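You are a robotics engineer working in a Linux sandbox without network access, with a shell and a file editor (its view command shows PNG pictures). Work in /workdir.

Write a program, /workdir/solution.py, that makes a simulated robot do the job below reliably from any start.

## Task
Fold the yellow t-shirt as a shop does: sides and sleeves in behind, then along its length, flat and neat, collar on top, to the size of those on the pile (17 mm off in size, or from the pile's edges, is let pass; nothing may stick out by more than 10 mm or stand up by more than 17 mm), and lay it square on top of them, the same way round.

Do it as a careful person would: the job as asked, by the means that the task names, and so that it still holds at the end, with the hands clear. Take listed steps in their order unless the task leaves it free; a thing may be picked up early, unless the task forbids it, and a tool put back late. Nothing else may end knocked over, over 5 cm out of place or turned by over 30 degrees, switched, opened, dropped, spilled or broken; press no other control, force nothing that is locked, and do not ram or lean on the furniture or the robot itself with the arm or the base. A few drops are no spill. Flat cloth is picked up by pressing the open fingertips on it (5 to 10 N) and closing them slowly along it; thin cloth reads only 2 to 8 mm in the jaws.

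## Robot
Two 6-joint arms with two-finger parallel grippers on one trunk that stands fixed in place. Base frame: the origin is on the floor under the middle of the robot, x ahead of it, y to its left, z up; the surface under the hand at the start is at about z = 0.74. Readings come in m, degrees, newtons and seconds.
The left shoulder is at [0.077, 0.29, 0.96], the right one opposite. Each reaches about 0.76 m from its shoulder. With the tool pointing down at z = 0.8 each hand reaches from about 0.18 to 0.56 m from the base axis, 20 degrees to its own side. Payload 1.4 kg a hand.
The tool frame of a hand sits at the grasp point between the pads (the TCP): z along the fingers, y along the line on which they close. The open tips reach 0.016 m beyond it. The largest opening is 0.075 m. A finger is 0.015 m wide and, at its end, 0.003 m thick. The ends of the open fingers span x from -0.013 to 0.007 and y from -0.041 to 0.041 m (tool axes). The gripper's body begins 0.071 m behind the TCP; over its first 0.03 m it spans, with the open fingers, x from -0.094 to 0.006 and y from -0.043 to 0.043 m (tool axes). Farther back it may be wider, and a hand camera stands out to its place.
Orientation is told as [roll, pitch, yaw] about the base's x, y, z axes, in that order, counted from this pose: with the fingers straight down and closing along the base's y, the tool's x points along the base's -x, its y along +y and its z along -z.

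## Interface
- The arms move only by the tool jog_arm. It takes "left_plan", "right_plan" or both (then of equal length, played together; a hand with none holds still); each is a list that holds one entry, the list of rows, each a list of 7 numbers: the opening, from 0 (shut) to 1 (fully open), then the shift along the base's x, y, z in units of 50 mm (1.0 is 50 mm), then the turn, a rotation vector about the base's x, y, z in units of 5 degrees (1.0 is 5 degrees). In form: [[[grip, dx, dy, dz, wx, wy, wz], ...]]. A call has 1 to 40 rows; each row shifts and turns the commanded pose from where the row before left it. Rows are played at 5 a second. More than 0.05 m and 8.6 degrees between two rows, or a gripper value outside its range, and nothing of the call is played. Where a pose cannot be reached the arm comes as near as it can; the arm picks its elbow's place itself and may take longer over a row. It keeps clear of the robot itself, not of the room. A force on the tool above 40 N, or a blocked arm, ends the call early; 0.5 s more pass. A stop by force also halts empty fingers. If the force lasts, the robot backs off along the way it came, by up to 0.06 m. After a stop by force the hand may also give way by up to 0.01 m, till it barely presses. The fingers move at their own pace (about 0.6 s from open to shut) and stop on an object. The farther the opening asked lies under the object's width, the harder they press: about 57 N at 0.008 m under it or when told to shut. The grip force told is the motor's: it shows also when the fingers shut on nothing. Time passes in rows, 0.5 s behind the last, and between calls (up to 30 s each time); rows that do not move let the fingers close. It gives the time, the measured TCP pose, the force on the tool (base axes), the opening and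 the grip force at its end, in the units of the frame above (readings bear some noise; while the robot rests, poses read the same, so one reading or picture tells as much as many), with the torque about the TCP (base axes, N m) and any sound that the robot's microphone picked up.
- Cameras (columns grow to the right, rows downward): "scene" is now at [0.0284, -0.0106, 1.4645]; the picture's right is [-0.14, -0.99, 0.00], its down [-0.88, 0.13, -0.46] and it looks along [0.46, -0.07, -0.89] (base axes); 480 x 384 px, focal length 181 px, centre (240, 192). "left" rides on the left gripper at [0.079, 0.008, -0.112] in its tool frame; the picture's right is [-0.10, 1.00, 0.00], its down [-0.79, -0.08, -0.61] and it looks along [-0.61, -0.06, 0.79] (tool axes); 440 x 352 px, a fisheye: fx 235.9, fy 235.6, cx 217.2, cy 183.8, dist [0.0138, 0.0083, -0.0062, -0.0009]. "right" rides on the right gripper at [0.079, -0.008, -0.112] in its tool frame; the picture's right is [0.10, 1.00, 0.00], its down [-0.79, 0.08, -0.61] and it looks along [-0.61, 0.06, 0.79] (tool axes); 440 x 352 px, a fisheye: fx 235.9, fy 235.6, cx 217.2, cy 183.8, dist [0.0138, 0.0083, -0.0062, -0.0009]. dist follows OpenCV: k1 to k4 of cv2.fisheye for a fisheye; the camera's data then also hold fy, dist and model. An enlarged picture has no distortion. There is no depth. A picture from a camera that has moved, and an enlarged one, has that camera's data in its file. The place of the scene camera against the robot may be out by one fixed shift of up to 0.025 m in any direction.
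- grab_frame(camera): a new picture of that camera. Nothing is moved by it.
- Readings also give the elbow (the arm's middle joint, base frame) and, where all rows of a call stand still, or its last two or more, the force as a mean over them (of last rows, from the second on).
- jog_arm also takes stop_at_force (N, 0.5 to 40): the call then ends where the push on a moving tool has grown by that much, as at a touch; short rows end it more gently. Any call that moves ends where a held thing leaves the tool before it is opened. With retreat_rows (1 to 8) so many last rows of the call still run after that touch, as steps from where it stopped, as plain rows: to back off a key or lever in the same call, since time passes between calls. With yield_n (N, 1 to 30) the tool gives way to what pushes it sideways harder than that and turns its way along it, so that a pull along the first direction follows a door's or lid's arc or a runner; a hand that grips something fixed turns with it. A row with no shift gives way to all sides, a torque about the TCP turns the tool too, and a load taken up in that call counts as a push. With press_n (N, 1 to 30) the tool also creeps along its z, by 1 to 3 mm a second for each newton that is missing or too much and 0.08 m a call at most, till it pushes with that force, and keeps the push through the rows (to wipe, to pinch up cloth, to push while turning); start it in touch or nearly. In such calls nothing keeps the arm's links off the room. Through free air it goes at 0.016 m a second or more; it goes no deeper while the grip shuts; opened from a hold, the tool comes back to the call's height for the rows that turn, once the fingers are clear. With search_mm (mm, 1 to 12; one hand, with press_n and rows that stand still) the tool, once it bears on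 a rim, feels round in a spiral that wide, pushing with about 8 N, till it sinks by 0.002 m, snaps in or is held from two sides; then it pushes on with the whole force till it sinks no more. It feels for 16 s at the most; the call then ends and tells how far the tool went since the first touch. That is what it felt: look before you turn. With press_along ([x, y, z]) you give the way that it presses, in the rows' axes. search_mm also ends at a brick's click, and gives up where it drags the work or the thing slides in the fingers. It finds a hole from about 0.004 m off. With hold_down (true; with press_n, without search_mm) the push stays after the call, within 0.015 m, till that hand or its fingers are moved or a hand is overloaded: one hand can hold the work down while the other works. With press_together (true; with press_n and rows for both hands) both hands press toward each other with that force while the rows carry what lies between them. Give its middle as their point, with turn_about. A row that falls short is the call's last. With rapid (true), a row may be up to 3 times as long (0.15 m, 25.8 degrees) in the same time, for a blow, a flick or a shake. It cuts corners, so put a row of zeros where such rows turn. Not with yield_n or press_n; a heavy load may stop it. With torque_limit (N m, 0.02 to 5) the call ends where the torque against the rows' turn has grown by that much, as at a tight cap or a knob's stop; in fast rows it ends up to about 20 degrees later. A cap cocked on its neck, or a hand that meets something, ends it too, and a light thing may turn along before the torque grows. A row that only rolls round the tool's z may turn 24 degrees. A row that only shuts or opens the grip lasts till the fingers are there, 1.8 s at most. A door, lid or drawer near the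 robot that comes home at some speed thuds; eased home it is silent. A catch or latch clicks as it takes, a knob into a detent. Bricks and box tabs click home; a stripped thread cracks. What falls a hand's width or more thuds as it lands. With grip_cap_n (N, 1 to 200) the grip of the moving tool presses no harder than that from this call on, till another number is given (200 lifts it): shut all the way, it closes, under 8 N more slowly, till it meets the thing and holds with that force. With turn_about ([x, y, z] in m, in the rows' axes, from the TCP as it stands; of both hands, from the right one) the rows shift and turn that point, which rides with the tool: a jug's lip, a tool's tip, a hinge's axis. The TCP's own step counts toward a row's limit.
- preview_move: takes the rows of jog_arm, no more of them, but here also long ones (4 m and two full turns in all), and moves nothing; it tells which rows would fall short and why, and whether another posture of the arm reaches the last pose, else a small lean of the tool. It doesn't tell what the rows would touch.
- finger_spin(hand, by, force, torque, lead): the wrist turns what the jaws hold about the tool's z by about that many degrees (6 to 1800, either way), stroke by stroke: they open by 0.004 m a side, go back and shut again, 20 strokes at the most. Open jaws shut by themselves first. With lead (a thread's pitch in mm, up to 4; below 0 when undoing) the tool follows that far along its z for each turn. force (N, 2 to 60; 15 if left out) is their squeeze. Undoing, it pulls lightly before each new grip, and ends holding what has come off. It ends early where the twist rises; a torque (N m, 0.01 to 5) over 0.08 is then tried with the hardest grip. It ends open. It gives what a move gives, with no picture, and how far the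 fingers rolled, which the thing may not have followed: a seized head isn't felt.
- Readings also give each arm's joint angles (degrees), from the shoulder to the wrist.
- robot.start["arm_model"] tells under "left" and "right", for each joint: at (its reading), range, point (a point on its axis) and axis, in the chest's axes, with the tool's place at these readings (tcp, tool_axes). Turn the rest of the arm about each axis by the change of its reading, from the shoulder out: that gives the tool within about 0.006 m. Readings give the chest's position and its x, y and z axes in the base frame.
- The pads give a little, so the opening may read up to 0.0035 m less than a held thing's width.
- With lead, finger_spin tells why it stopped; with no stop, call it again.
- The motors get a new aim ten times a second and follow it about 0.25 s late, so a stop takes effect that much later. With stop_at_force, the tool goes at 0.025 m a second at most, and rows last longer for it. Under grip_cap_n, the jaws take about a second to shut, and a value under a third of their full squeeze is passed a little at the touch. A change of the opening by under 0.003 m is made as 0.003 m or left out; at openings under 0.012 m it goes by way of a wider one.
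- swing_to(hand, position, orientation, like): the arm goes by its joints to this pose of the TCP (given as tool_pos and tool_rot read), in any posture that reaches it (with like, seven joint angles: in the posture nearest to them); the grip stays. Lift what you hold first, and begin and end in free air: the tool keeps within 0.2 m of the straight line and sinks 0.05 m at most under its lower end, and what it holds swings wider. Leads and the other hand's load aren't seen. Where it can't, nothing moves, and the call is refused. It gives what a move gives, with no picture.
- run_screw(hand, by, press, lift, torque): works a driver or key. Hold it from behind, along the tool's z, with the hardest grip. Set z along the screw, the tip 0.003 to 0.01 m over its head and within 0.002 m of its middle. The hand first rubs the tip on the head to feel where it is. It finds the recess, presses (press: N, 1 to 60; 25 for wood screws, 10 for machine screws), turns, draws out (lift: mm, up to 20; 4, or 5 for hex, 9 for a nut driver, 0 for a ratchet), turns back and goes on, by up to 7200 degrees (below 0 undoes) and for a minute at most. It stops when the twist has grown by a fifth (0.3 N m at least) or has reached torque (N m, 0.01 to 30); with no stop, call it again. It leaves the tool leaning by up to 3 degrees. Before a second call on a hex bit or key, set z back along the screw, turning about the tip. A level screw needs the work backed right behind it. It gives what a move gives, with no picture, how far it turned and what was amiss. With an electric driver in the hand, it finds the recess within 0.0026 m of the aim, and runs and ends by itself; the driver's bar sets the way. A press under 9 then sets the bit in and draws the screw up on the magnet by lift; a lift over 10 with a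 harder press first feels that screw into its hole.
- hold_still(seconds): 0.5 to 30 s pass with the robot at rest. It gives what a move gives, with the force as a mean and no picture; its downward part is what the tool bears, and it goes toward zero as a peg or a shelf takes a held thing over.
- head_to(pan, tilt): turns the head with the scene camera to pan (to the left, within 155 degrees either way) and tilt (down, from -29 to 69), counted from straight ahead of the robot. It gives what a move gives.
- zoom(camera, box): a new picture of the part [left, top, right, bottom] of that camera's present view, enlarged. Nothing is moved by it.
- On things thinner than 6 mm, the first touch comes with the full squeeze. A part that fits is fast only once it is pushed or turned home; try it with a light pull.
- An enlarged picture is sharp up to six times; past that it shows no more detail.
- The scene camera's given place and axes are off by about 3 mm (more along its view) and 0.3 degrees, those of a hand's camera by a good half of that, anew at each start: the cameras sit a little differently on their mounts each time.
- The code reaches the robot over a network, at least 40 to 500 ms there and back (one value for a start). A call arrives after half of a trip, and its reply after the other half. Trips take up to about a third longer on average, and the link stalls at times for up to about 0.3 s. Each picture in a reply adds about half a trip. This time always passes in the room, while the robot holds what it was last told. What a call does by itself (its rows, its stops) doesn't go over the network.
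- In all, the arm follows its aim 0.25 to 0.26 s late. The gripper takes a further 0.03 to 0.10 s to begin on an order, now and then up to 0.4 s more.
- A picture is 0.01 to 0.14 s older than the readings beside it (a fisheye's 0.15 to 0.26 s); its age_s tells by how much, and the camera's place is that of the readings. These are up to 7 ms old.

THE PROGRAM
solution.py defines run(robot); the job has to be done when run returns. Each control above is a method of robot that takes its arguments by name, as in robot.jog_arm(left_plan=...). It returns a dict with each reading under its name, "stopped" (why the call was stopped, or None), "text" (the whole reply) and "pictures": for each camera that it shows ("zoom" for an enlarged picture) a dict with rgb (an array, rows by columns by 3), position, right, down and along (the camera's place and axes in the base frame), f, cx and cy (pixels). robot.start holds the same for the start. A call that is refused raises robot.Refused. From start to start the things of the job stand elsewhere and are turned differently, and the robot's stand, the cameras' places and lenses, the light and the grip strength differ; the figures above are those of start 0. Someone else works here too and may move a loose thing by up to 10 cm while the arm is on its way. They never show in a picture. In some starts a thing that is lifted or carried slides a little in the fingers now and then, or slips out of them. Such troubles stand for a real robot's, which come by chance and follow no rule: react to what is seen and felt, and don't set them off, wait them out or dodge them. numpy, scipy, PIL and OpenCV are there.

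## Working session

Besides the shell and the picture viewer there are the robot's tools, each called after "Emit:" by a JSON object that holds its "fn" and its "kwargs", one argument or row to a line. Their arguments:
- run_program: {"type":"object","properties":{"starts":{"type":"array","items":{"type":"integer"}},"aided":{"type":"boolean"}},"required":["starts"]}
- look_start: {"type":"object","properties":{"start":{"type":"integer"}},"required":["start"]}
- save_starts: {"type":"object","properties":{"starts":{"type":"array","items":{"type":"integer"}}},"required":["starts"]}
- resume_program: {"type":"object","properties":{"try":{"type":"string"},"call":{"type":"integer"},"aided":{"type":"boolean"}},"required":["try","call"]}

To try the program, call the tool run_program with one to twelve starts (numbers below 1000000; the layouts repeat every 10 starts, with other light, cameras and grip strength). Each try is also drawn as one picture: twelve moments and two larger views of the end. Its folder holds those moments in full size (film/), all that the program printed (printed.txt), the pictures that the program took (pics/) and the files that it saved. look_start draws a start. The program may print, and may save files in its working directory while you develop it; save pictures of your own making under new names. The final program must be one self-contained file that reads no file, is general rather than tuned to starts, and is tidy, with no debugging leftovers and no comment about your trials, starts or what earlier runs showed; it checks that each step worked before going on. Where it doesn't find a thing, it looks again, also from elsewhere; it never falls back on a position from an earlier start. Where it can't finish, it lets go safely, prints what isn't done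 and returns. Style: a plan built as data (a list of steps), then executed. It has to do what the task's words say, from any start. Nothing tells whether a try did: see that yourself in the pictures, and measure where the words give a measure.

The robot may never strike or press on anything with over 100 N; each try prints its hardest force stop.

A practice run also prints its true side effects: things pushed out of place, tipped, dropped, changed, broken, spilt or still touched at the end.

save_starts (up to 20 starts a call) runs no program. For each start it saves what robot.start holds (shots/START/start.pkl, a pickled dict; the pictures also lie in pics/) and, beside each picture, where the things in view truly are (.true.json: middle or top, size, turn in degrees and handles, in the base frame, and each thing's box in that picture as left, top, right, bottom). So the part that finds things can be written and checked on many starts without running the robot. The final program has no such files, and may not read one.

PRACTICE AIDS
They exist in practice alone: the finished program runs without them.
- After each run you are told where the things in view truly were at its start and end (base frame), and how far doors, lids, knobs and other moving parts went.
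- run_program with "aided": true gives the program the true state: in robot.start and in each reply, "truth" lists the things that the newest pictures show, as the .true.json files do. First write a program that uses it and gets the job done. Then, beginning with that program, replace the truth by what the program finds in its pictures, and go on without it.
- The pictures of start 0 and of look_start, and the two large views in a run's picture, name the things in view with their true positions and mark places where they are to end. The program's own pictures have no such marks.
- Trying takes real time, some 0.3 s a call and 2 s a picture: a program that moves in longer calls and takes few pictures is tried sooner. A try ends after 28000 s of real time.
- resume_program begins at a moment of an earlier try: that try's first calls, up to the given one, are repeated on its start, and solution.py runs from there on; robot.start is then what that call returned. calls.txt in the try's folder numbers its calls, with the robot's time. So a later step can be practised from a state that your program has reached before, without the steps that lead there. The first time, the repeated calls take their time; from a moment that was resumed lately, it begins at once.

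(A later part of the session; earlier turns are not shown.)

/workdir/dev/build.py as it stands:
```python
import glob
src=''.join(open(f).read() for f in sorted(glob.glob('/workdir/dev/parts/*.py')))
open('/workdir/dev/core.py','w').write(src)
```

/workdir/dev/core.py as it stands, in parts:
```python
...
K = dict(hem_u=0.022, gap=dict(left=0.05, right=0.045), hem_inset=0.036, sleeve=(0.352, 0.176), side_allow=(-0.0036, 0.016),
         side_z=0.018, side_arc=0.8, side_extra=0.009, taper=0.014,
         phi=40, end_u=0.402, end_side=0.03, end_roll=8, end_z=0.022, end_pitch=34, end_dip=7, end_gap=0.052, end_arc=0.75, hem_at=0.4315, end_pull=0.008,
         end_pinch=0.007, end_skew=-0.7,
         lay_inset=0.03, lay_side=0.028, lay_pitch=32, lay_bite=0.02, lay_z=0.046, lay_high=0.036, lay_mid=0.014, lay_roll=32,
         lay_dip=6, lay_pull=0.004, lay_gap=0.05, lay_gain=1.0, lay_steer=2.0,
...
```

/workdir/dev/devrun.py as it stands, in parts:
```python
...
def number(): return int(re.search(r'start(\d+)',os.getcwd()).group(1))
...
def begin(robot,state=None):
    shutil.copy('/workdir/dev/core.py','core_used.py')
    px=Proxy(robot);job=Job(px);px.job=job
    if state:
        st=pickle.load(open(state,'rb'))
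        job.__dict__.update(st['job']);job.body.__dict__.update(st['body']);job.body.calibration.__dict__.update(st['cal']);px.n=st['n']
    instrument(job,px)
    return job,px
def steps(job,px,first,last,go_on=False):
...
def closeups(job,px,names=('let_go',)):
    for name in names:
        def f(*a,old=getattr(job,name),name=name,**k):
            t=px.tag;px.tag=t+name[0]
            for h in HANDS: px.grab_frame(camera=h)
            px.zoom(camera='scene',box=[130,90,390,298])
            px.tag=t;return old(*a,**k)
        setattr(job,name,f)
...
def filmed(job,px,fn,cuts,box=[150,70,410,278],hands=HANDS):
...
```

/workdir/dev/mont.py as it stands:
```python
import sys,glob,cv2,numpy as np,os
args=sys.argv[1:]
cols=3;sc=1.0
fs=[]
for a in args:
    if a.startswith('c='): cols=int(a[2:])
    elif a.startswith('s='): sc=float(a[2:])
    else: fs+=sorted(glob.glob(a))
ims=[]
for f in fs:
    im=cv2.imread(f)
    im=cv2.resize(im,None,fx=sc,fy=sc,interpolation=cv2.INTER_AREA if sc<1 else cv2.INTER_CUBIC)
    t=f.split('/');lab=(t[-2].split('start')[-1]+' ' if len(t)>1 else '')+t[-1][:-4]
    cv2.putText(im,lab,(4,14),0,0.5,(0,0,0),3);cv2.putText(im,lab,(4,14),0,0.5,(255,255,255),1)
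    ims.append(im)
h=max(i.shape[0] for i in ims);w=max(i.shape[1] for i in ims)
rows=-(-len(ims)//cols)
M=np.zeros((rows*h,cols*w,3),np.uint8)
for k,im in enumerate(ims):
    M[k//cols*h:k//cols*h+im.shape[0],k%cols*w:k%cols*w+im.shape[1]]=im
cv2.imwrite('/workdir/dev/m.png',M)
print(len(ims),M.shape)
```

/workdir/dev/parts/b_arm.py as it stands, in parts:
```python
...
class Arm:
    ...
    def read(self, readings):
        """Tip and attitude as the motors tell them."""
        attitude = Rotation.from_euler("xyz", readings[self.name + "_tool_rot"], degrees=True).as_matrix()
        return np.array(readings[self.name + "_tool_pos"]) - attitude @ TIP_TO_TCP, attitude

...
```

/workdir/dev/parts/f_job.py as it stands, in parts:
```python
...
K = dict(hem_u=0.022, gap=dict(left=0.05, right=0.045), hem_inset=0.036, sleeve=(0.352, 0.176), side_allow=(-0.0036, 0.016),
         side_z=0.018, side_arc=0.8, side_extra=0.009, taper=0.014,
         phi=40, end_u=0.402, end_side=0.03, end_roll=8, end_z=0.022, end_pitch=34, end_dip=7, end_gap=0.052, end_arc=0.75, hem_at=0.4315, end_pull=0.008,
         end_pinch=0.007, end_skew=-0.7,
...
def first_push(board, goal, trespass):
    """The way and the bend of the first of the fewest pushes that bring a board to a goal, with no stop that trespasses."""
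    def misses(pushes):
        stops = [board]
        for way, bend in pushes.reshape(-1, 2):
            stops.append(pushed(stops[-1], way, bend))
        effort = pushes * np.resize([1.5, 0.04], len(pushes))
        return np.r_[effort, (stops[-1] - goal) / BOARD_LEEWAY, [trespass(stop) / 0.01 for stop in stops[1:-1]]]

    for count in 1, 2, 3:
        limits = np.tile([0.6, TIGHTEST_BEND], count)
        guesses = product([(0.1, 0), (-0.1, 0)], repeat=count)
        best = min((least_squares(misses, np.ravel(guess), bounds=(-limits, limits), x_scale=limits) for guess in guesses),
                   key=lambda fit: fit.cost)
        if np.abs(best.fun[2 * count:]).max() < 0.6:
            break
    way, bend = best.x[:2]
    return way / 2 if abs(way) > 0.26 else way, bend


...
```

View /workdir/dev/m.png

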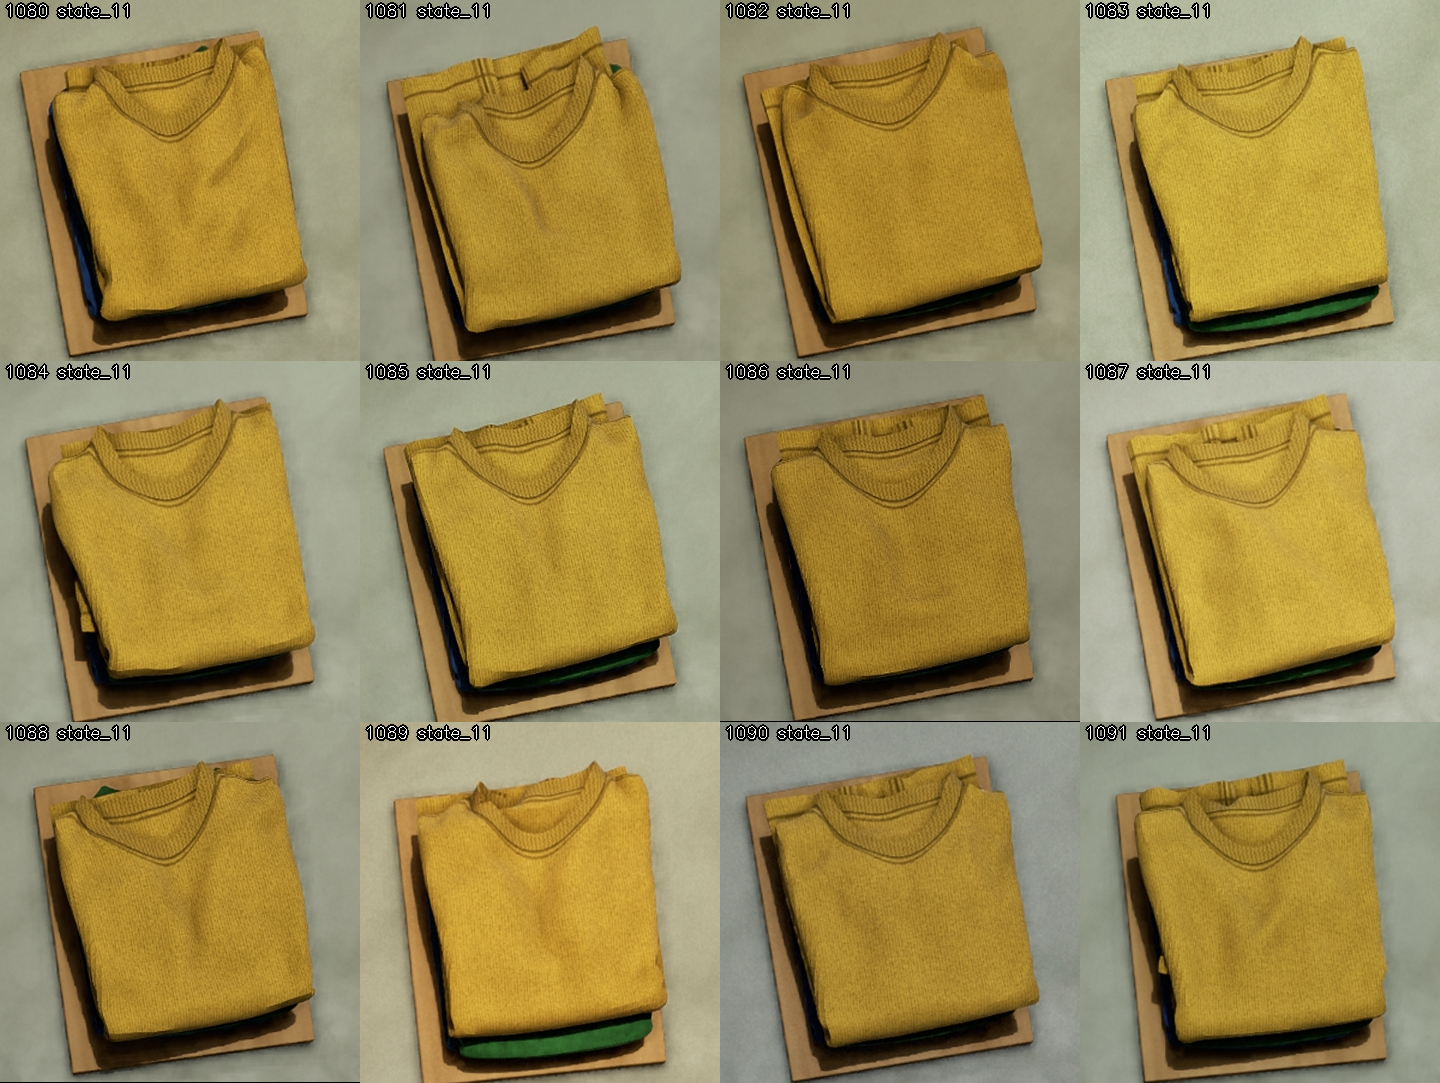

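```bash
cd /workdir
python dev/fitview.py c=6 s=1.1 w=.24 h=.5 m=0 'runs/036*/state_6.pkl'; for n in runs/036*; do echo $n $(grep -h "TRUTH [578]\|TRUTH 11" $n/log.txt | sed 's/.*lateral=\([-0-9]*\) along=\([-0-9]*\).*top=\([0-9.]*\) .*/(\1 \2 \3)/'); done; for n in runs/035*; do echo $n $(grep -h "TRUTH [578]\|TRUTH 11" $n/log.txt | sed 's/.*lateral=\([-0-9]*\) along=\([-0-9]*\).*top=\([0-9.]*\) .*/(\1 \2 \3)/'); done
```

```text
(1100, 1584, 3)
runs/036_start1080 (-65 -420 0.775) (-4 2 0.779) (-5 2 0.777) (-6 -6 0.824)
runs/036_start1081 (170 -387 0.781) (18 -4 0.78) (17 -4 0.778) (22 -19 0.826)
runs/036_start1082 (71 -421 0.775) (7 7 0.775) (6 7 0.773) (12 3 0.821)
runs/036_start1083 (-0 -425 0.771) (3 5 0.777) (3 4 0.776) (2 -6 0.822)
runs/036_start1084 (-1 -426 0.773) (-5 5 0.782) (-5 3 0.777) (-5 -1 0.827)
runs/036_start1085 (12 -424 0.771) (2 -5 0.778) (3 -4 0.775) (6 -7 0.824)
runs/036_start1086 (123 -403 0.772) (1 -1 0.776) (1 -2 0.775) (5 -12 0.825)
runs/036_start1087 (61 -417 0.781) (-3 -11 0.783) (-3 -11 0.781) (8 -15 0.831)
runs/036_start1088 (29 -423 0.783) (-18 -6 0.781) (-18 -6 0.776) (-15 -6 0.824)
runs/036_start1089 (-29 -425 0.769) (13 -23 0.779) (13 -22 0.778) (8 -3 0.825)
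runs/036_start1090 (1 -425 0.77) (5 -2 0.781) (5 -2 0.779) (13 -15 0.823)
runs/036_start1091 (16 -425 0.774) (1 -20 0.781) (1 -20 0.78) (1 -17 0.824)
runs/035_start1060 (-2 -426 0.77) (16 11 0.779) (17 10 0.777) (12 2 0.828)
runs/035_start1061
runs/035_start1062
runs/035_start1063 (-107 -408 0.77) (17 8 0.777) (16 8 0.776) (11 1 0.823)
runs/035_start1064 (-27 -425 0.767) (16 14 0.78) (15 14 0.779) (11 7 0.821)
runs/035_start1065 (1 -423 0.767) (5 21 0.777) (5 21 0.776) (16 16 0.826)
runs/035_start1066 (-16 -423 0.775) (-6 17 0.776) (-5 15 0.771) (-1 4 0.82)
runs/035_start1067 (117 -406 0.773) (-4 23 0.779) (-3 20 0.775) (-4 16 0.824)
runs/035_start1068 (80 -416 0.778) (-3 22 0.784) (-0 22 0.779) (9 21 0.823)
runs/035_start1069 (121 -403 0.77) (2 7 0.776) (2 7 0.774) (4 -7 0.822)
runs/035_start1073 (-66 -419 0.767) (21 3 0.782) (20 4 0.777) (22 -2 0.826)
runs/035_start1076 (-3 -425 0.77) (1 18 0.777) (1 17 0.774) (3 12 0.824)
```

View /workdir/dev/m.png

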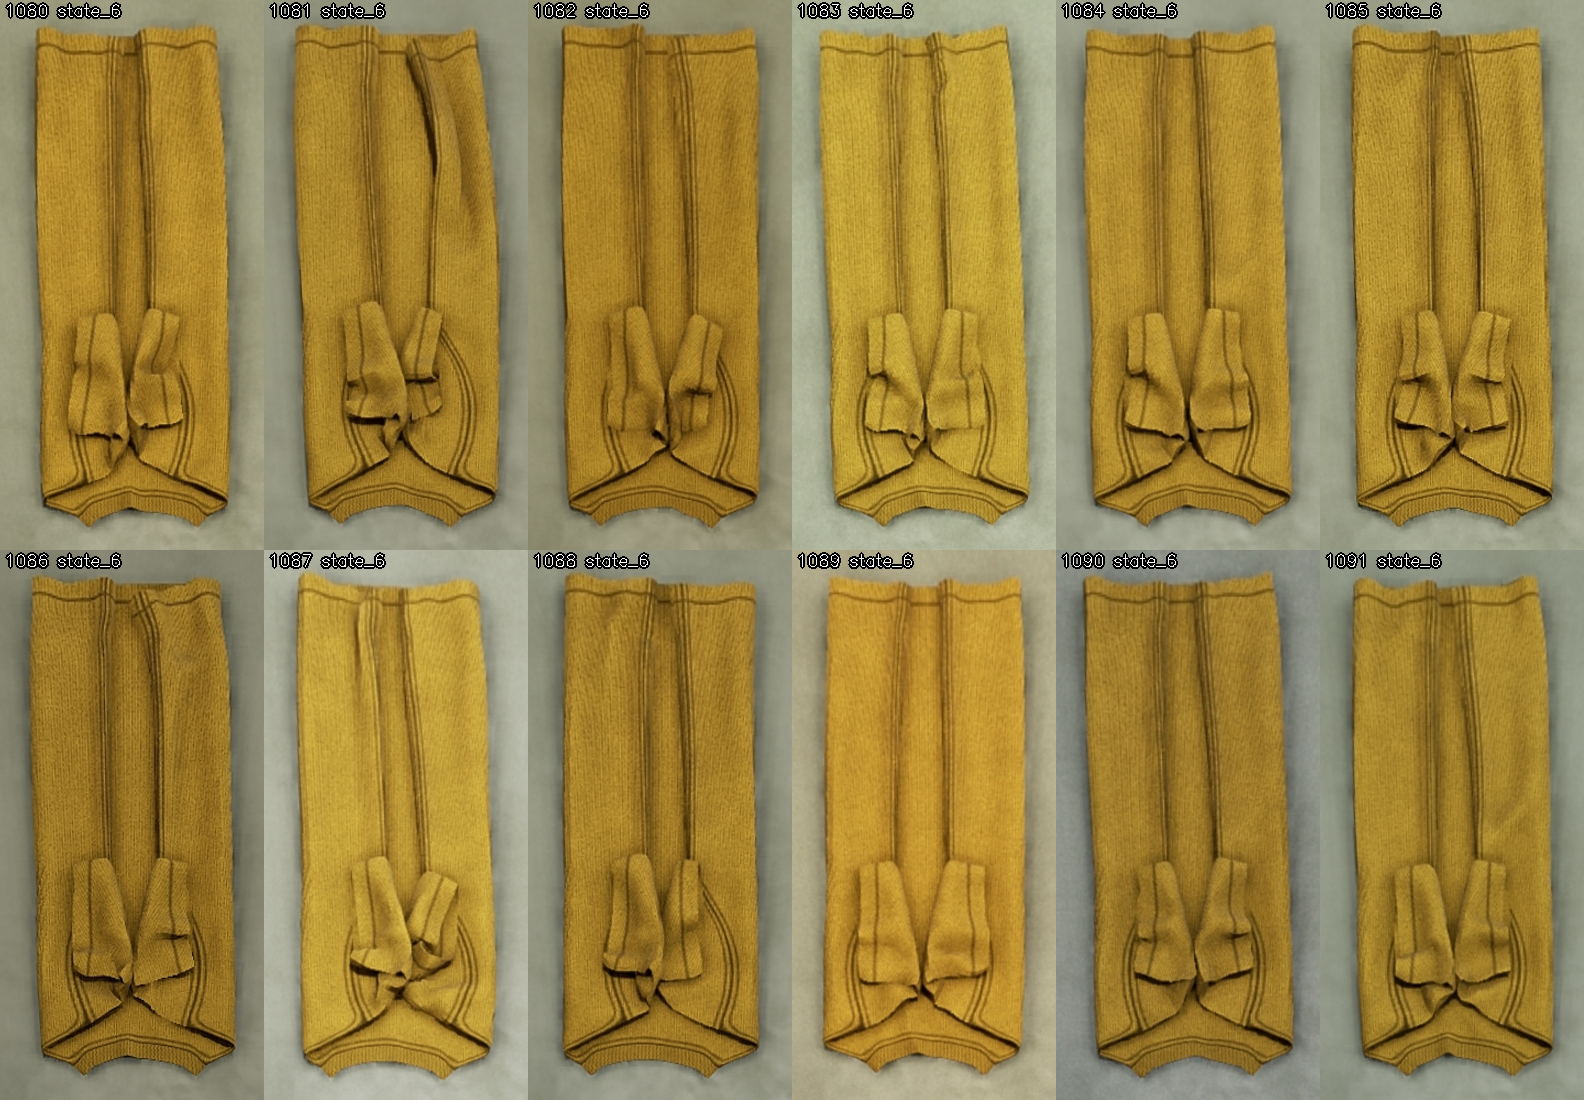

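```bash
cd /workdir && python dev/fitview.py c=4 s=1.3 w=.28 h=.28 m=0 'runs/036*/state_7.pkl'; for n in 1089 1091 1088 1083; do sed -n '/## 7/,/== state 7/p' runs/036_start$n/log.txt | cut -c1-170; done
```

```text
(1095, 1460, 3)
## 7 fold the shoulders over to the hem
   50 hover      t=107 w=1030 l p=[277  92 848] o=[-130   34    7] err=[-0.8  0.6 -1.5] F=[-0.1  0.3  2.4] op=52.0 gf=0
   50 hover      t=107 w=1030 r p=[275 -62 848] o=[130  34  -7] err=[-0.9 -1.3 -1.4] F=[ 1.3 -1.2  2.4] op=52.0 gf=0
   51 sight l True [1.  2.8] innov [-2.4  3.6  0.7 -0.2  0.8 -0.2] sd [1.8 1.4 2.  0.6 0.7 0.6]
   52 sight r True [1.  5.2] innov [-4.1 -1.9  2.1  0.1  1.3  0.2] sd [1.8 1.2 2.  0.5 0.7 0.6]
   53 pinch      t=112 w=1105 l p=[295  76 747] o=[-130   34    7] err=[-4.9  3.9  1.1] F=[-2.4  3.  11.4] op=2.9 gf=53
   53 pinch      t=112 w=1105 r p=[293 -47 747] o=[130  34  -7] err=[-6.8 -7.4  0.2] F=[-4.  -2.9 11.7] op=3.1 gf=53
   54 follow [-9.2 -0.4] 0.6 hands [398.6 -73.1] [401.7  61.7]
   55 fold_lengt t=117 w=1243 l p=[651  85 762] o=[-50  34  -8] err=[ 2.4 -3.1  7.7] F=[-13.5   2.5   3.2] op=2.7 gf=53
   55 fold_lengt t=117 w=1243 r p=[652 -65 762] o=[50 34  8] err=[2.4 3.1 6.5] F=[-1.8 -1.2  2.9] op=3.1 gf=53
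   56 let_go     t=120 w=1292 l p=[680 110 822] o=[-50  34  -2] err=[ 0.1  1.  -3.9] F=[ 6.2 -2.  -1.6] op=17.9 gf=0
   56 let_go     t=120 w=1292 r p=[681 -90 822] o=[50 34  2] err=[-0.6 -0.7 -0.4] F=[-2.5  1.2 -0.1] op=18.0 gf=0
   59 shirt m=[586.7  10.3] h=0.5 ax=-1.2 left=[99.8 98.7] right=[67.5 92.1] end=[236.7 230.4] W=186 L=218 res=1.9 out=10.4 in=-13.9 top 0.779
== state 7 saved at call 59
## 7 fold the shoulders over to the hem
   85 hover      t=143 w=1158 l p=[287  69 848] o=[-129   34    7] err=[-0.5  0.8 -1.2] F=[0.3 0.9 2.4] op=52.0 gf=0
   85 hover      t=143 w=1158 r p=[288 -78 848] o=[131  34  -7] err=[-1.9 -1.1 -2.9] F=[ 0.9 -1.   2.1] op=52.3 gf=0
   86 sight l True [1.  3.3] innov [-3.6 -0.3  2.8 -0.3  0.1 -0.6] sd [1.8 1.3 2.  0.5 0.5 0.6]
   87 sight r True [1.  6.7] innov [-3.4 -4.7  1.4  0.4  1.2  0. ] sd [1.8 1.5 2.  0.6 0.7 0.6]
   88 pinch      t=148 w=1217 l p=[305  54 747] o=[-129   34    7] err=[-5.2  5.6  0.5] F=[-4.6  2.6 10.7] op=3.4 gf=41
   88 pinch      t=148 w=1217 r p=[306 -62 747] o=[131  34  -7] err=[-8.8 -7.8  0.4] F=[-3.3 -3.1 12.9] op=3.4 gf=44
   89 follow [-9.4 -4.3] 1.1 hands [398.1 -71.1] [404.1  58.3]
   90 fold_lengt t=152 w=1324 l p=[657  77 762] o=[-49  34  -8] err=[ 3.1 -2.8  6.1] F=[10.2 -2.2  0.3] op=3.0 gf=40
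   90 fold_lengt t=152 w=1324 r p=[667 -68 762] o=[51 34  8] err=[-3.2  1.9  0.4] F=[-11.6  -2.4   1.8] op=3.4 gf=44
   91 let_go     t=159 w=1466 l p=[686 102 822] o=[-49  34  -2] err=[ 2.4 -0.4  3. ] F=[16.2 -4.1 -0.8] op=18.1 gf=0
   91 let_go     t=159 w=1466 r p=[697 -92 822] o=[51 34  2] err=[-0.5  0.3  3.8] F=[-8.5 -2.  -2. ] op=18.2 gf=0
   94 shirt m=[596.7   6.7] h=1.4 ax=1.8 left=[80.3 87.4] right=[96.  96.5] end=[233.7 230.6] W=182 L=220 res=1.9 out=10.2 in=-15.4 top 0.781
== state 7 saved at call 94
## 7 fold the shoulders over to the hem
   68 hover      t=131 w=1130 l p=[255  67 848] o=[-130   34    7] err=[-2.1  3.8 -1. ] F=[ 0.3 -0.4  2.6] op=52.2 gf=0
   68 hover      t=131 w=1130 r p=[253 -81 848] o=[130  34  -7] err=[-0.5  1.  -3.1] F=[ 0.2 -0.6  2.1] op=52.0 gf=0
   69 sight l True [1. 6.] innov [-2.2 -4.4  3.7 -0.8 -0.2 -0.7] sd [1.8 1.3 2.  0.5 0.5 0.6]
   70 sight r True [1.  4.7] innov [-3.6 -1.3  0.7 -0.4  1.3  0.1] sd [1.8 1.2 2.1 0.5 0.6 0.6]
   71 pinch      t=135 w=1183 l p=[273  52 747] o=[-130   34    7] err=[-2.6  3.2  2.1] F=[-3.9  2.   9.6] op=3.0 gf=55
   71 pinch      t=135 w=1183 r p=[271 -66 747] o=[130  34  -7] err=[-9.4 -7.  -0.9] F=[-4.3 -2.7 10. ] op=3.0 gf=51
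   72 follow [-10.5  -1. ] -0.3 hands [396.1 -52.4] [401.8  76. ]
   73 fold_lengt t=140 w=1371 l p=[629  59 762] o=[-51  34  -8] err=[ 0.9 -1.5  8.5] F=[ 3.9 -1.   2. ] op=2.8 gf=54
   73 fold_lengt t=140 w=1371 r p=[634 -86 762] o=[49 34  8] err=[2.9 5.1 9.4] F=[-10.3  -2.1   2.5] op=3.0 gf=51
   74 let_go     t=143 w=1430 l p=[658  83 822] o=[-51  34  -2] err=[ 0.7 -1.4 -1.7] F=[-8.2  2.4 -1.6] op=17.7 gf=0
   74 let_go     t=143 w=1430 r p=[ 663 -111  822] o=[49 34  2] err=[ 0.8 -0.2 -0.1] F=[12.3  3.3 -2.5] op=17.9 gf=0
   77 shirt m=[569.7 -10.2] h=7.2 ax=2.9 left=[96.2 69.7] right=[ 78.7 117.4] end=[253.7 221. ] W=185 L=215 res=1.8 out=8.5 in=-13.0 top 0.781
== state 7 saved at call 77
## 7 fold the shoulders over to the hem
   50 hover      t=91 w=817 l p=[256  75 848] o=[-128   34    7] err=[-1.   0.3 -1.9] F=[1.3 0.6 1.6] op=52.0 gf=0
   50 hover      t=91 w=817 r p=[260 -75 848] o=[132  34  -7] err=[-1.5  0.1 -1.7] F=[0.3 0.4 2.8] op=52.0 gf=0
   51 sight l True [1.  1.5] innov [-0.7  3.1 -0.6 -0.1  0.6 -0. ] sd [1.8 1.3 2.  0.5 0.7 0.6]
   52 sight r True [1.  3.2] innov [-2.9 -0.3  0.6 -0.4  1.2  0.1] sd [1.9 1.2 2.1 0.6 0.6 0.6]
   53 pinch      t=95 w=886 l p=[275  61 747] o=[-128   34    7] err=[-5.4  5.3  1.2] F=[-5.   3.  11.3] op=3.6 gf=44
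   53 pinch      t=95 w=886 r p=[278 -59 747] o=[132  34  -7] err=[-8.8 -4.1 -0.1] F=[-3.1 -3.4 10.2] op=3.1 gf=58
   54 follow [-9.1 -3.1] 0.2 hands [399.6 -72.2] [403.5  57.2]
   55 fold_lengt t=100 w=1000 l p=[631  85 762] o=[-48  34  -8] err=[ 3.4 -3.7  5.6] F=[-14.5   3.5   2.2] op=3.6 gf=44
   55 fold_lengt t=100 w=1000 r p=[640 -60 762] o=[52 34  8] err=[0.2 1.4 3.2] F=[-12.5  -3.2   1.7] op=2.7 gf=58
   56 let_go     t=103 w=1060 l p=[659 110 822] o=[-48  34  -2] err=[ 1.9 -1.4  3.7] F=[-2.4  0.8 -0.6] op=17.5 gf=0
   56 let_go     t=103 w=1060 r p=[669 -84 822] o=[52 34  2] err=[-0.3 -0.4 -3.8] F=[-5.7 -0.9 -2.1] op=17.9 gf=0
   59 shirt m=[567.2   9.1] h=2.0 ax=1.3 left=[87.8 97.7] right=[68.1 87.8] end=[236.1 229.4] W=180 L=219 res=1.1 out=8.2 in=-2.9 top 0.777
== state 7 saved at call 59
```

View /workdir/dev/m.png

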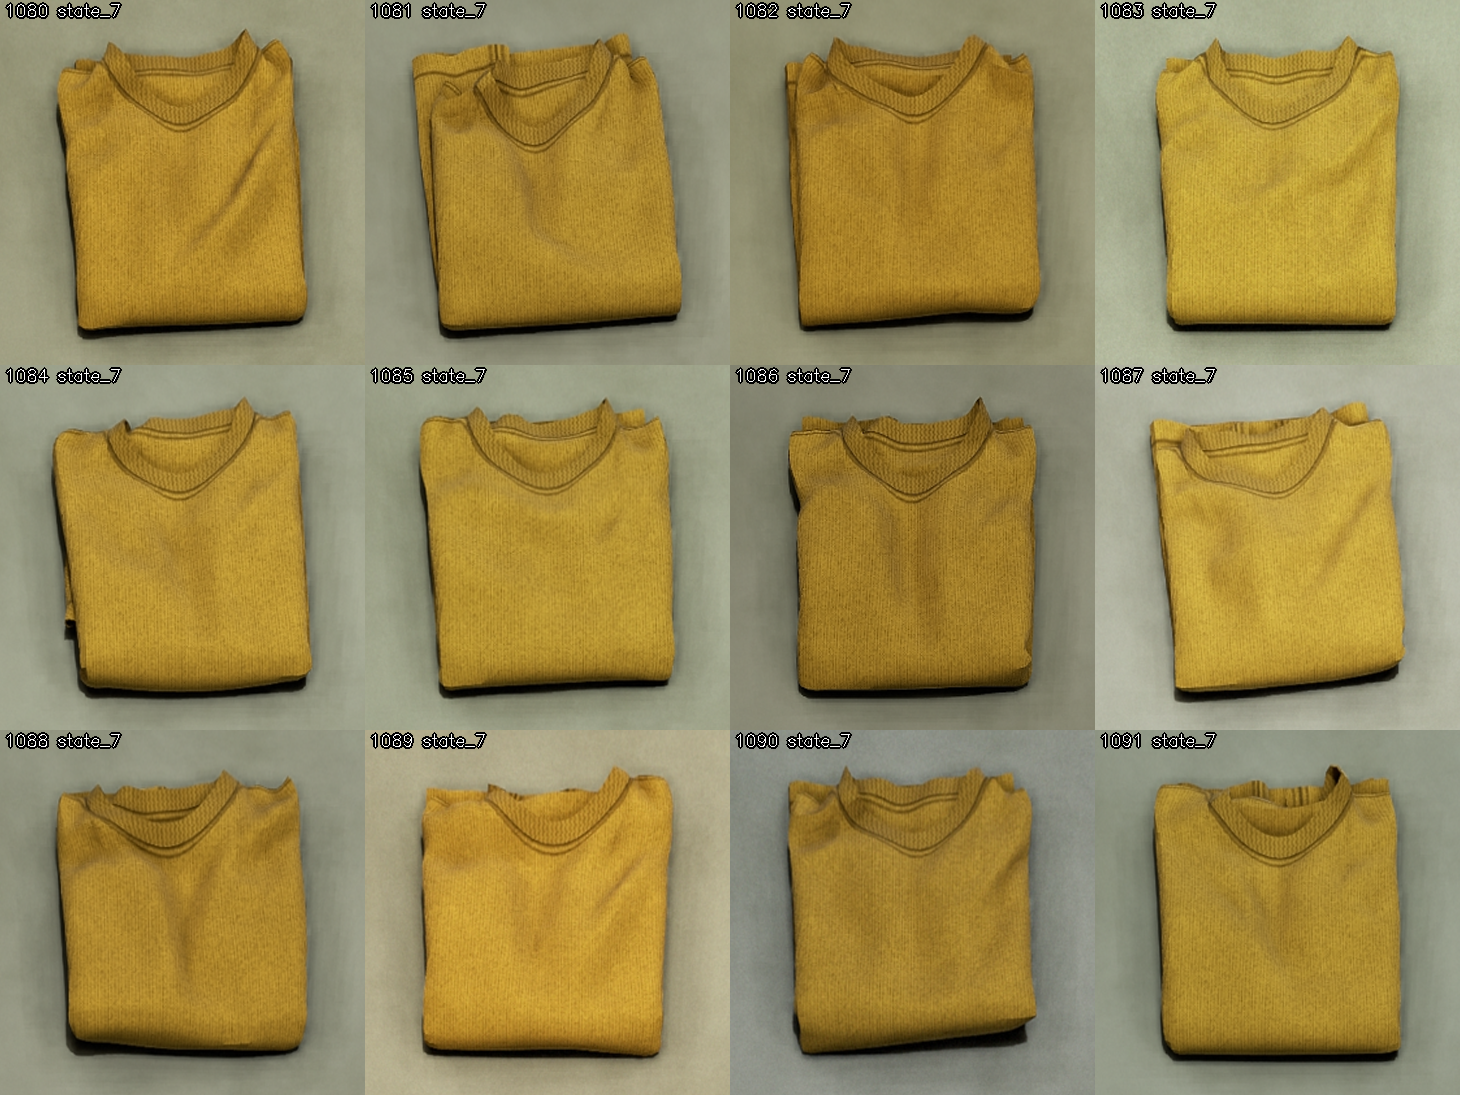

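```bash
cd /workdir && ls runs/036_start1084/*.png | grep "s[89]_\|s11" | xargs -n1 basename | tr '\n' ' '; python dev/fitview.py c=3 s=1.7 w=.3 h=.3 m=0 k=1 'runs/036_start108[359]/state_9.pkl'; cp dev/m.png dev/m1.png; python dev/mont.py c=4 s=0.87 'runs/036_start1084/s8_*_left.png' 'runs/036_start1084/s11_*_left.png' 'runs/036_start1091/s8_*_left.png' 'runs/036_start1091/s11_*_left.png'; python - <<'EOF'
import cv2,numpy as np
a=cv2.imread('/workdir/dev/m1.png');b=cv2.imread('/workdir/dev/m.png');w=max(a.shape[1],b.shape[1])
cv2.imwrite('/workdir/dev/m.png',np.vstack([np.pad(i,((0,0),(0,w-i.shape[1]),(0,0))) for i in(a,b)]))
EOF
```

```text
s11_092_zoom.png s11_094_zoom.png s11_096_left.png s11_097_right.png s11_101_zoom.png s11_107_zoom.png s11s_109_right.png s11s_111_right.png s11s_113_right.png s8_069_left.png s8_070_right.png s8_074_zoom.png s9_076_zoom.png s9_078_right.png s9_082_zoom.png s9_084_zoom.png s9_086_right.png s9_090_zoom.png (510, 1530, 3)
4 (306, 1532, 3)
```

View /workdir/dev/m.png

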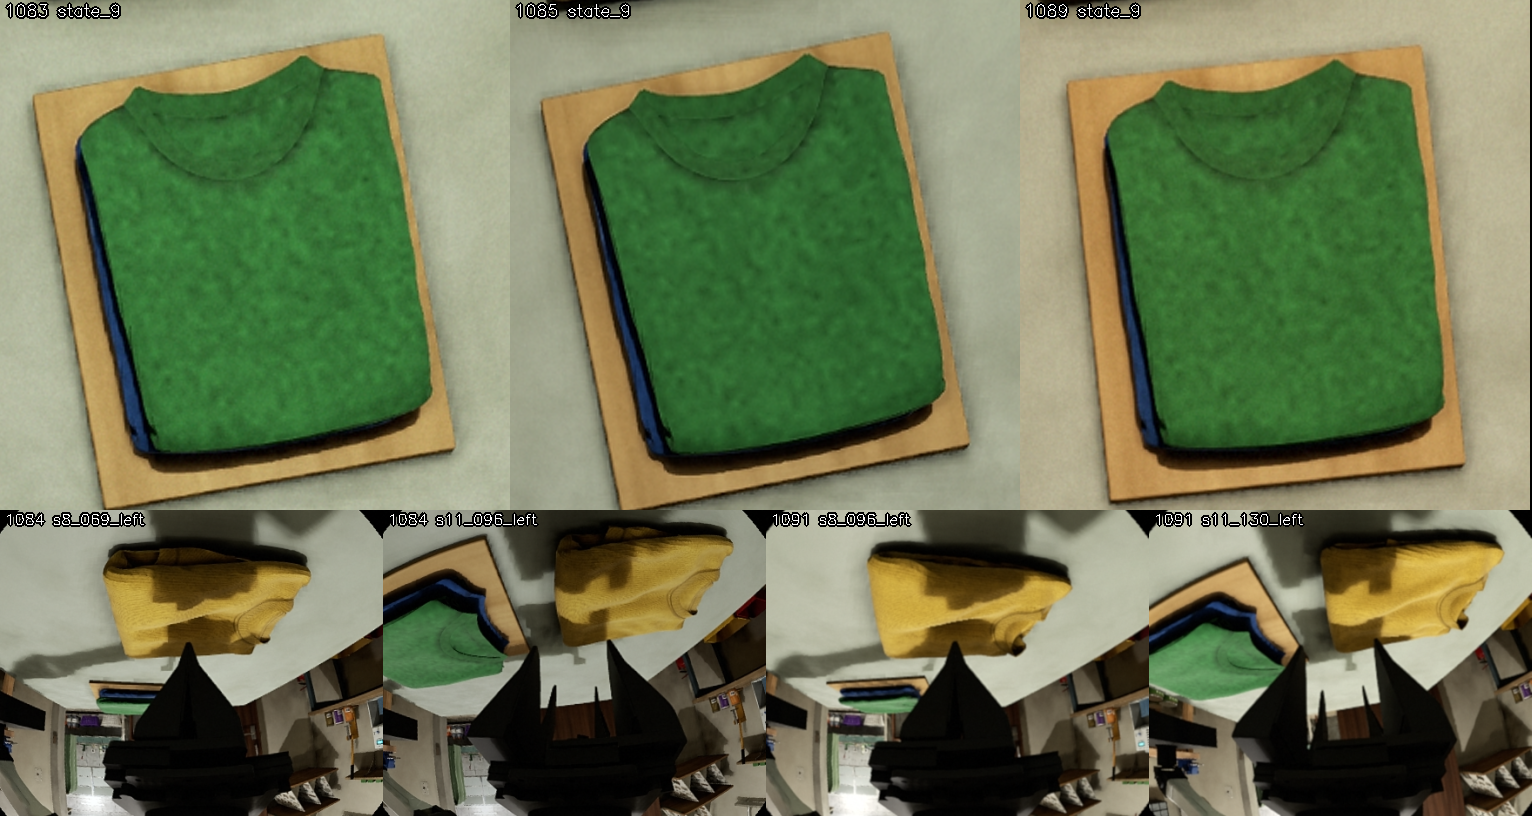

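```bash
cd /workdir && python - <<'EOF'
import cv2,glob,numpy as np
ims=[]
for n in (1083,1085,1089):
    for h in('left','right'):
        f=sorted(glob.glob(f'runs/036_start{n}/s11_*_{h}.png'))[0];im=cv2.imread(f)
        c=im[20:240,0:220] if h=='left' else im[20:240,220:440]
        c=(255*(c/255.)**.5).astype('u1');ims.append(cv2.resize(c,None,fx=2.3,fy=2.3,interpolation=cv2.INTER_CUBIC))
cv2.imwrite('dev/m.png',np.vstack([np.hstack(ims[0::2]),np.hstack(ims[1::2])]))
EOF
```

```text
(no output)
```

View /workdir/dev/m.png

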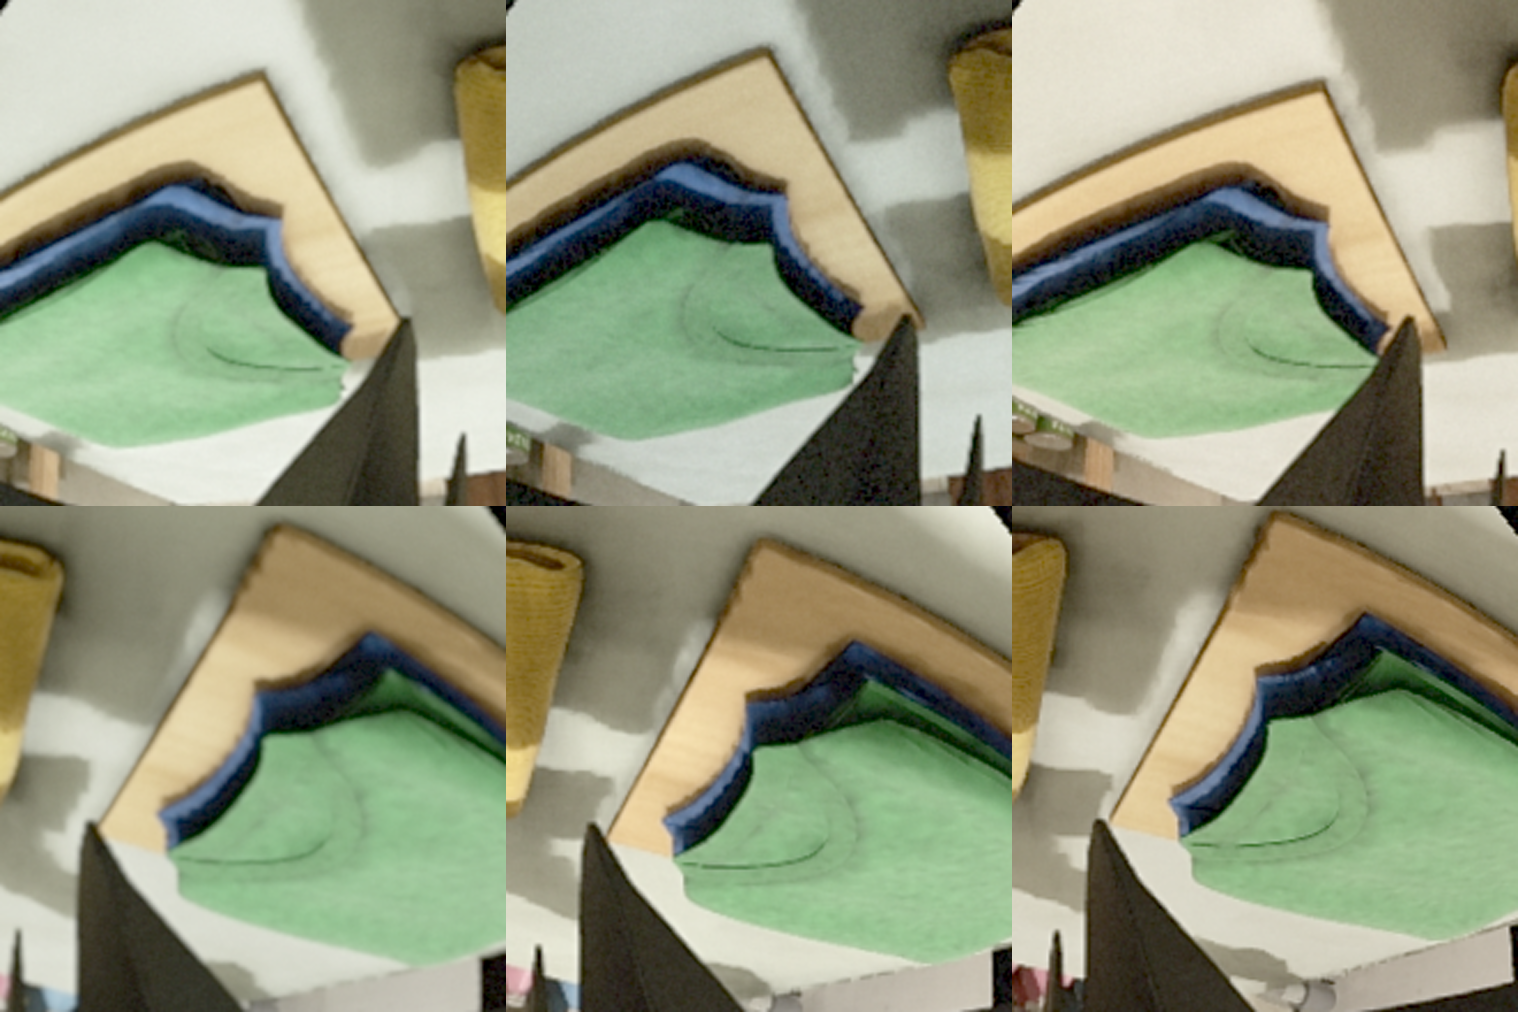

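```bash
cd /workdir
python - <<'EOF'
def sub(f,a,b):
    s=open(f).read();assert s.count(a)==1,(f,a,s.count(a));open(f,'w').write(s.replace(a,b))
F='dev/parts/f_job.py'
sub(F,'side_extra=0.009, taper=0.014','side_extra=0.013, taper=0.02')
sub(F,'hem_at=0.4315','hem_at=0.417')
sub(F,'''    way, bend = best.x[:2]
    return''','''    pushes = best.x.reshape(-1, 2)
    way, bend = next((push for push in pushes if abs(push[0]) > 0.025), pushes[np.abs(pushes[:, 0]).argmax()])
    return''')
EOF
python dev/build.py; grep -h "== state 6" runs/036_start10{81,84,91,89}/log.txt; python - <<'EOF'
import glob,re,numpy as np
F={}
for f in glob.glob('/workdir/runs/03[456]*/log.txt'):
    st=None
    for l in open(f):
        if l.startswith('##'): st=int(l.split()[1])
        m=re.search(r'sight (\w) (\w+) \[\s*([\d.]+)\s+([\d.]+)',l)
        if m: F.setdefault((st,m[1]),[]).append((float(m[3]),float(m[4]),m[2]=='True'))
for k in sorted(F):
    a=np.array(F[k]);print(k,len(a),'fit',np.percentile(a[:,0],[0,10,50]),'chi',np.percentile(a[:,1],[50,90,100]).round(1),'fail',int((a[:,2]==0).sum()))
EOF
sed -n '/## 7/,/== state 8/p' runs/036_start1081/log.txt | cut -c1-170
```

```text
== state 6 saved at call 51
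== state 6 saved at call 57
== state 6 saved at call 84
== state 6 saved at call 49
(1, 'l') 40 fit [1. 1. 1.] chi [3.2 5.7 8.3] fail 0
(1, 'r') 40 fit [1. 1. 1.] chi [1.8 3.8 5.8] fail 0
(2, 'l') 31 fit [0.8 1.  1. ] chi [ 0.6  1.9 52.8] fail 1
(2, 'r') 30 fit [0.9 1.  1. ] chi [1.1 3.1 6.4] fail 0
(3, 'l') 34 fit [0.7 0.8 0.8] chi [1.2 2.4 2.8] fail 0
(3, 'r') 34 fit [1. 1. 1.] chi [1.  2.5 3. ] fail 0
(4, 'l') 34 fit [0.7  0.7  0.95] chi [1.2 1.8 2.6] fail 0
(4, 'r') 34 fit [1. 1. 1.] chi [1.2 2.4 2.8] fail 0
(5, 'l') 34 fit [0.9  0.93 1.  ] chi [2.  4.  5.7] fail 0
(5, 'r') 34 fit [1. 1. 1.] chi [1.9 4.9 6.7] fail 0
(6, 'l') 37 fit [0.2 0.6 0.8] chi [ 2.3  4.8 25. ] fail 3
(6, 'r') 34 fit [0.8 0.9 1. ] chi [0.8 1.6 2.8] fail 0
(7, 'l') 36 fit [0.9 0.9 1. ] chi [1.9 4.5 6. ] fail 0
(7, 'r') 36 fit [0.8 1.  1. ] chi [3.9 6.2 7.6] fail 0
(8, 'l') 34 fit [0.4  0.6  0.85] chi [4.4 6.7 9.2] fail 1
(8, 'r') 33 fit [0.8 0.9 1. ] chi [2.1 4.9 7.7] fail 0
(9, 'r') 77 fit [1. 1. 1.] chi [ 5.7 15.8 22.7] fail 0
(10, 'l') 10 fit [0.5  0.68 0.85] chi [ 6.5 12.8 13.3] fail 0
(10, 'r') 10 fit [0.5  0.59 0.8 ] chi [3.2 6.6 9. ] fail 0
(11, 'l') 23 fit [0.7  0.72 0.9 ] chi [ 3.8  6.  33.2] fail 0
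(11, 'r') 23 fit [0.6 0.8 0.9] chi [ 2.7  6.2 11.8] fail 0
## 7 fold the shoulders over to the hem
   52 hover      t=102 w=1084 l p=[282  72 848] o=[-128   34    7] err=[ 1.3  0.6 -0.2] F=[0.7 0.5 2.1] op=52.4 gf=0
   52 hover      t=102 w=1084 r p=[281 -75 848] o=[132  34  -7] err=[-1.7  1.  -4.1] F=[-1.1 -0.6  1. ] op=52.4 gf=0
   53 sight l True [1.  1.3] innov [-1.8  0.2  2.3 -0.5  0.2 -0.2] sd [1.9 1.3 2.  0.5 0.5 0.6]
   54 sight r True [1.  4.9] innov [-3.2 -4.   1.5  0.2  1.  -0.1] sd [1.8 1.5 2.1 0.6 0.7 0.6]
   55 pinch      t=106 w=1140 l p=[301  57 747] o=[-128   34    7] err=[-3.2  2.2  2.3] F=[-4.8  3.2 11.8] op=3.4 gf=25
   55 pinch      t=106 w=1140 r p=[299 -59 747] o=[132  34  -7] err=[-7.9 -4.6  2. ] F=[-2.8 -2.7 12.9] op=3.0 gf=53
   56 follow [-9.4  1. ] -0.3 hands [397.7 -52. ] [401.5  71.1]
   57 fold_lengt t=111 w=1275 l p=[652  72 762] o=[-49  34  -8] err=[ 4.2 -3.9  9. ] F=[ 5.5 -0.7  1.9] op=2.7 gf=20
   57 fold_lengt t=111 w=1275 r p=[662 -67 762] o=[51 34  8] err=[-3.2  2.7  5.3] F=[-20.1  -4.6   2.9] op=3.0 gf=53
   58 let_go     t=113 w=1324 l p=[681  96 822] o=[-49  34  -2] err=[ 0.7 -1.1 -1. ] F=[ 7.5 -2.4 -2. ] op=17.5 gf=0
   58 let_go     t=113 w=1324 r p=[692 -91 822] o=[51 34  2] err=[-2.4  0.4 -4.8] F=[-2.3 -0.2 -2. ] op=17.9 gf=0
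   61 shirt m=[604.1   0.2] h=1.2 ax=6.6 left=[53.3 92.3] right=[136.5  94.2] end=[221.3 230. ] W=187 L=226 res=1.5 out=9.1 in=-11.1 top 0.78
== state 7 saved at call 61
TRUTH 7 hemspread=37 neck-hem lateral=18 along=-4 sides=[207. 184. 216. 164.] top=0.78 
## 8 make room for the pile
   62 hover      t=122 w=1337 l p=[574  59 831] o=[-75  32   0] err=[-0.7 -1.2  2.8] F=[-1.5  0.6  1.4] op=0.0 gf=40
   62 hover      t=122 w=1337 r p=[577 -65 831] o=[78 32  0] err=[ -4.1  -1.4 -11. ] F=[ 1.8 -0.1  0.6] op=0.0 gf=40
   63 sight l False [0.4 5.2]
PRINT While trying to make room for the pile: the left hand does not find the shirt where it was seen.
   64 clear_hand t=124 w=1341 l p=[578  59 833] o=[-75  32   0] err=[-1.6 -1.2  0.2] F=[-9.4  3.1 -0.7] op=17.9 gf=0
   64 clear_hand t=124 w=1341 r p=[581 -65 833] o=[78 32  0] err=[-0.5  0.1  0.7] F=[-9.8 -4.1 -0.9] op=17.9 gf=0
   67 shirt m=[603.6   0.1] h=-1.0 ax=6.6 left=[ 47.  102.8] right=[143.2  84.7] end=[218.5 234.5] W=188 L=225 res=1.4 out=4.6 in=-10.1 top 0.78
   69 pile m=[ 446.7 -369.9] h=14.2 ax=14.3 left=[76.2 86.9] right=[87.2 96.5] end=[228.  228.1] W=179 L=224 res=1.5 out=3.8 in=-8.2 top 0.78
   70 hover      t=133 w=1355 l p=[575  59 831] o=[-75  32   0] err=[ 1.3 -0.8  3.5] F=[0.9 0.9 1.9] op=0.0 gf=37
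   70 hover      t=133 w=1355 r p=[573 -65 831] o=[78 32  0] err=[0.4 1.8 5.1] F=[5.2 1.1 1.7] op=0.0 gf=41
   71 sight l True [0.5 3.9] innov [-1.8  4.5 -2.1  0.3  0.2  0. ] sd [1.6 1.8 2.  0.7 0.6 0.6]
   72 sight r True [0.9 5.7] innov [-2.4  1.2  0.7 -0.2  1.4 -1.2] sd [1.9 1.3 1.8 0.7 0.5 0.5]
   73 slide      t=137 w=1441 l p=[664  61 812] o=[-75  32   0] err=[-1.5 -5.  -6.8] F=[-4.1  0.6 -3.1] op=0.0 gf=37
   73 slide      t=137 w=1441 r p=[670 -71 812] o=[78 32  0] err=[-2.2  4.5  2.6] F=[-4.2 -0.8 -0.3] op=0.0 gf=41
   76 shirt m=[690.9   0.1] h=1.0 ax=9.7 left=[ 39.7 103.5] right=[151.8  83. ] end=[212.3 233.8] W=188 L=229 res=1.5 out=4.4 in=-9.8 top 0.778
== state 8 saved at call 76
```

```bash
cd /workdir && cat > solution.py <<'EOF'
import sys; sys.path.insert(0,'/workdir/dev')
from devrun import *
def run(robot):
    n=number();job,px=begin(robot,f'/workdir/runs/036_start{n}/state_6.pkl')
    K.update(hem_at=.4315)
    filmed(job,px,'carry',[7,10,13,15,17])
    closeups(job,px)
    steps(job,px,7,8,go_on=True)
EOF
```

```text
(no output)
```

Emit:
{"fn": "resume_program", "kwargs": {
  "try": "036_start1084",
  "call": 57,
  "aided": true
}}

```text
start 1084: the program ran to its end; ended at 149 s after 36 calls; force stops 0; side effects: none; picture: runs/037_start1084/film.png
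truly, at the start (base frame, m): yellow t-shirt middle [0.497, 0.01, 0.742], its own corners (two of the hem, then the upper outer ends) [[0.29, -0.186, 0.742], [0.245, 0.144, 0.742], [0.577, 0.275, 0.743], [0.645, -0.225, 0.743]], the middle of its top edge [0.698, 0.037, 0.742], 100% lying open; folded green t-shirt middle [0.469, -0.4, 0.78], turned -98.0 degrees; folded blue t-shirt middle [0.479, -0.404, 0.759], turned -100.0 degrees; linen board middle [0.475, -0.396, 0.744], turned -99.0 degrees
truly, at the end (base frame, m): yellow t-shirt middle [0.571, 0.007, 0.754], its own corners (two of the hem, then the upper outer ends) [[0.67, 0.028, 0.75], [0.673, -0.009, 0.752], [0.567, -0.058, 0.749], [0.575, 0.059, 0.749]], the middle of its top edge [0.679, 0.01, 0.752], 26% lying open; folded green t-shirt middle [0.469, -0.4, 0.78], turned -98.0 degrees; folded blue t-shirt middle [0.479, -0.404, 0.759], turned -100.0 degrees; linen board middle [0.475, -0.396, 0.744], turned -99.0 degrees
```

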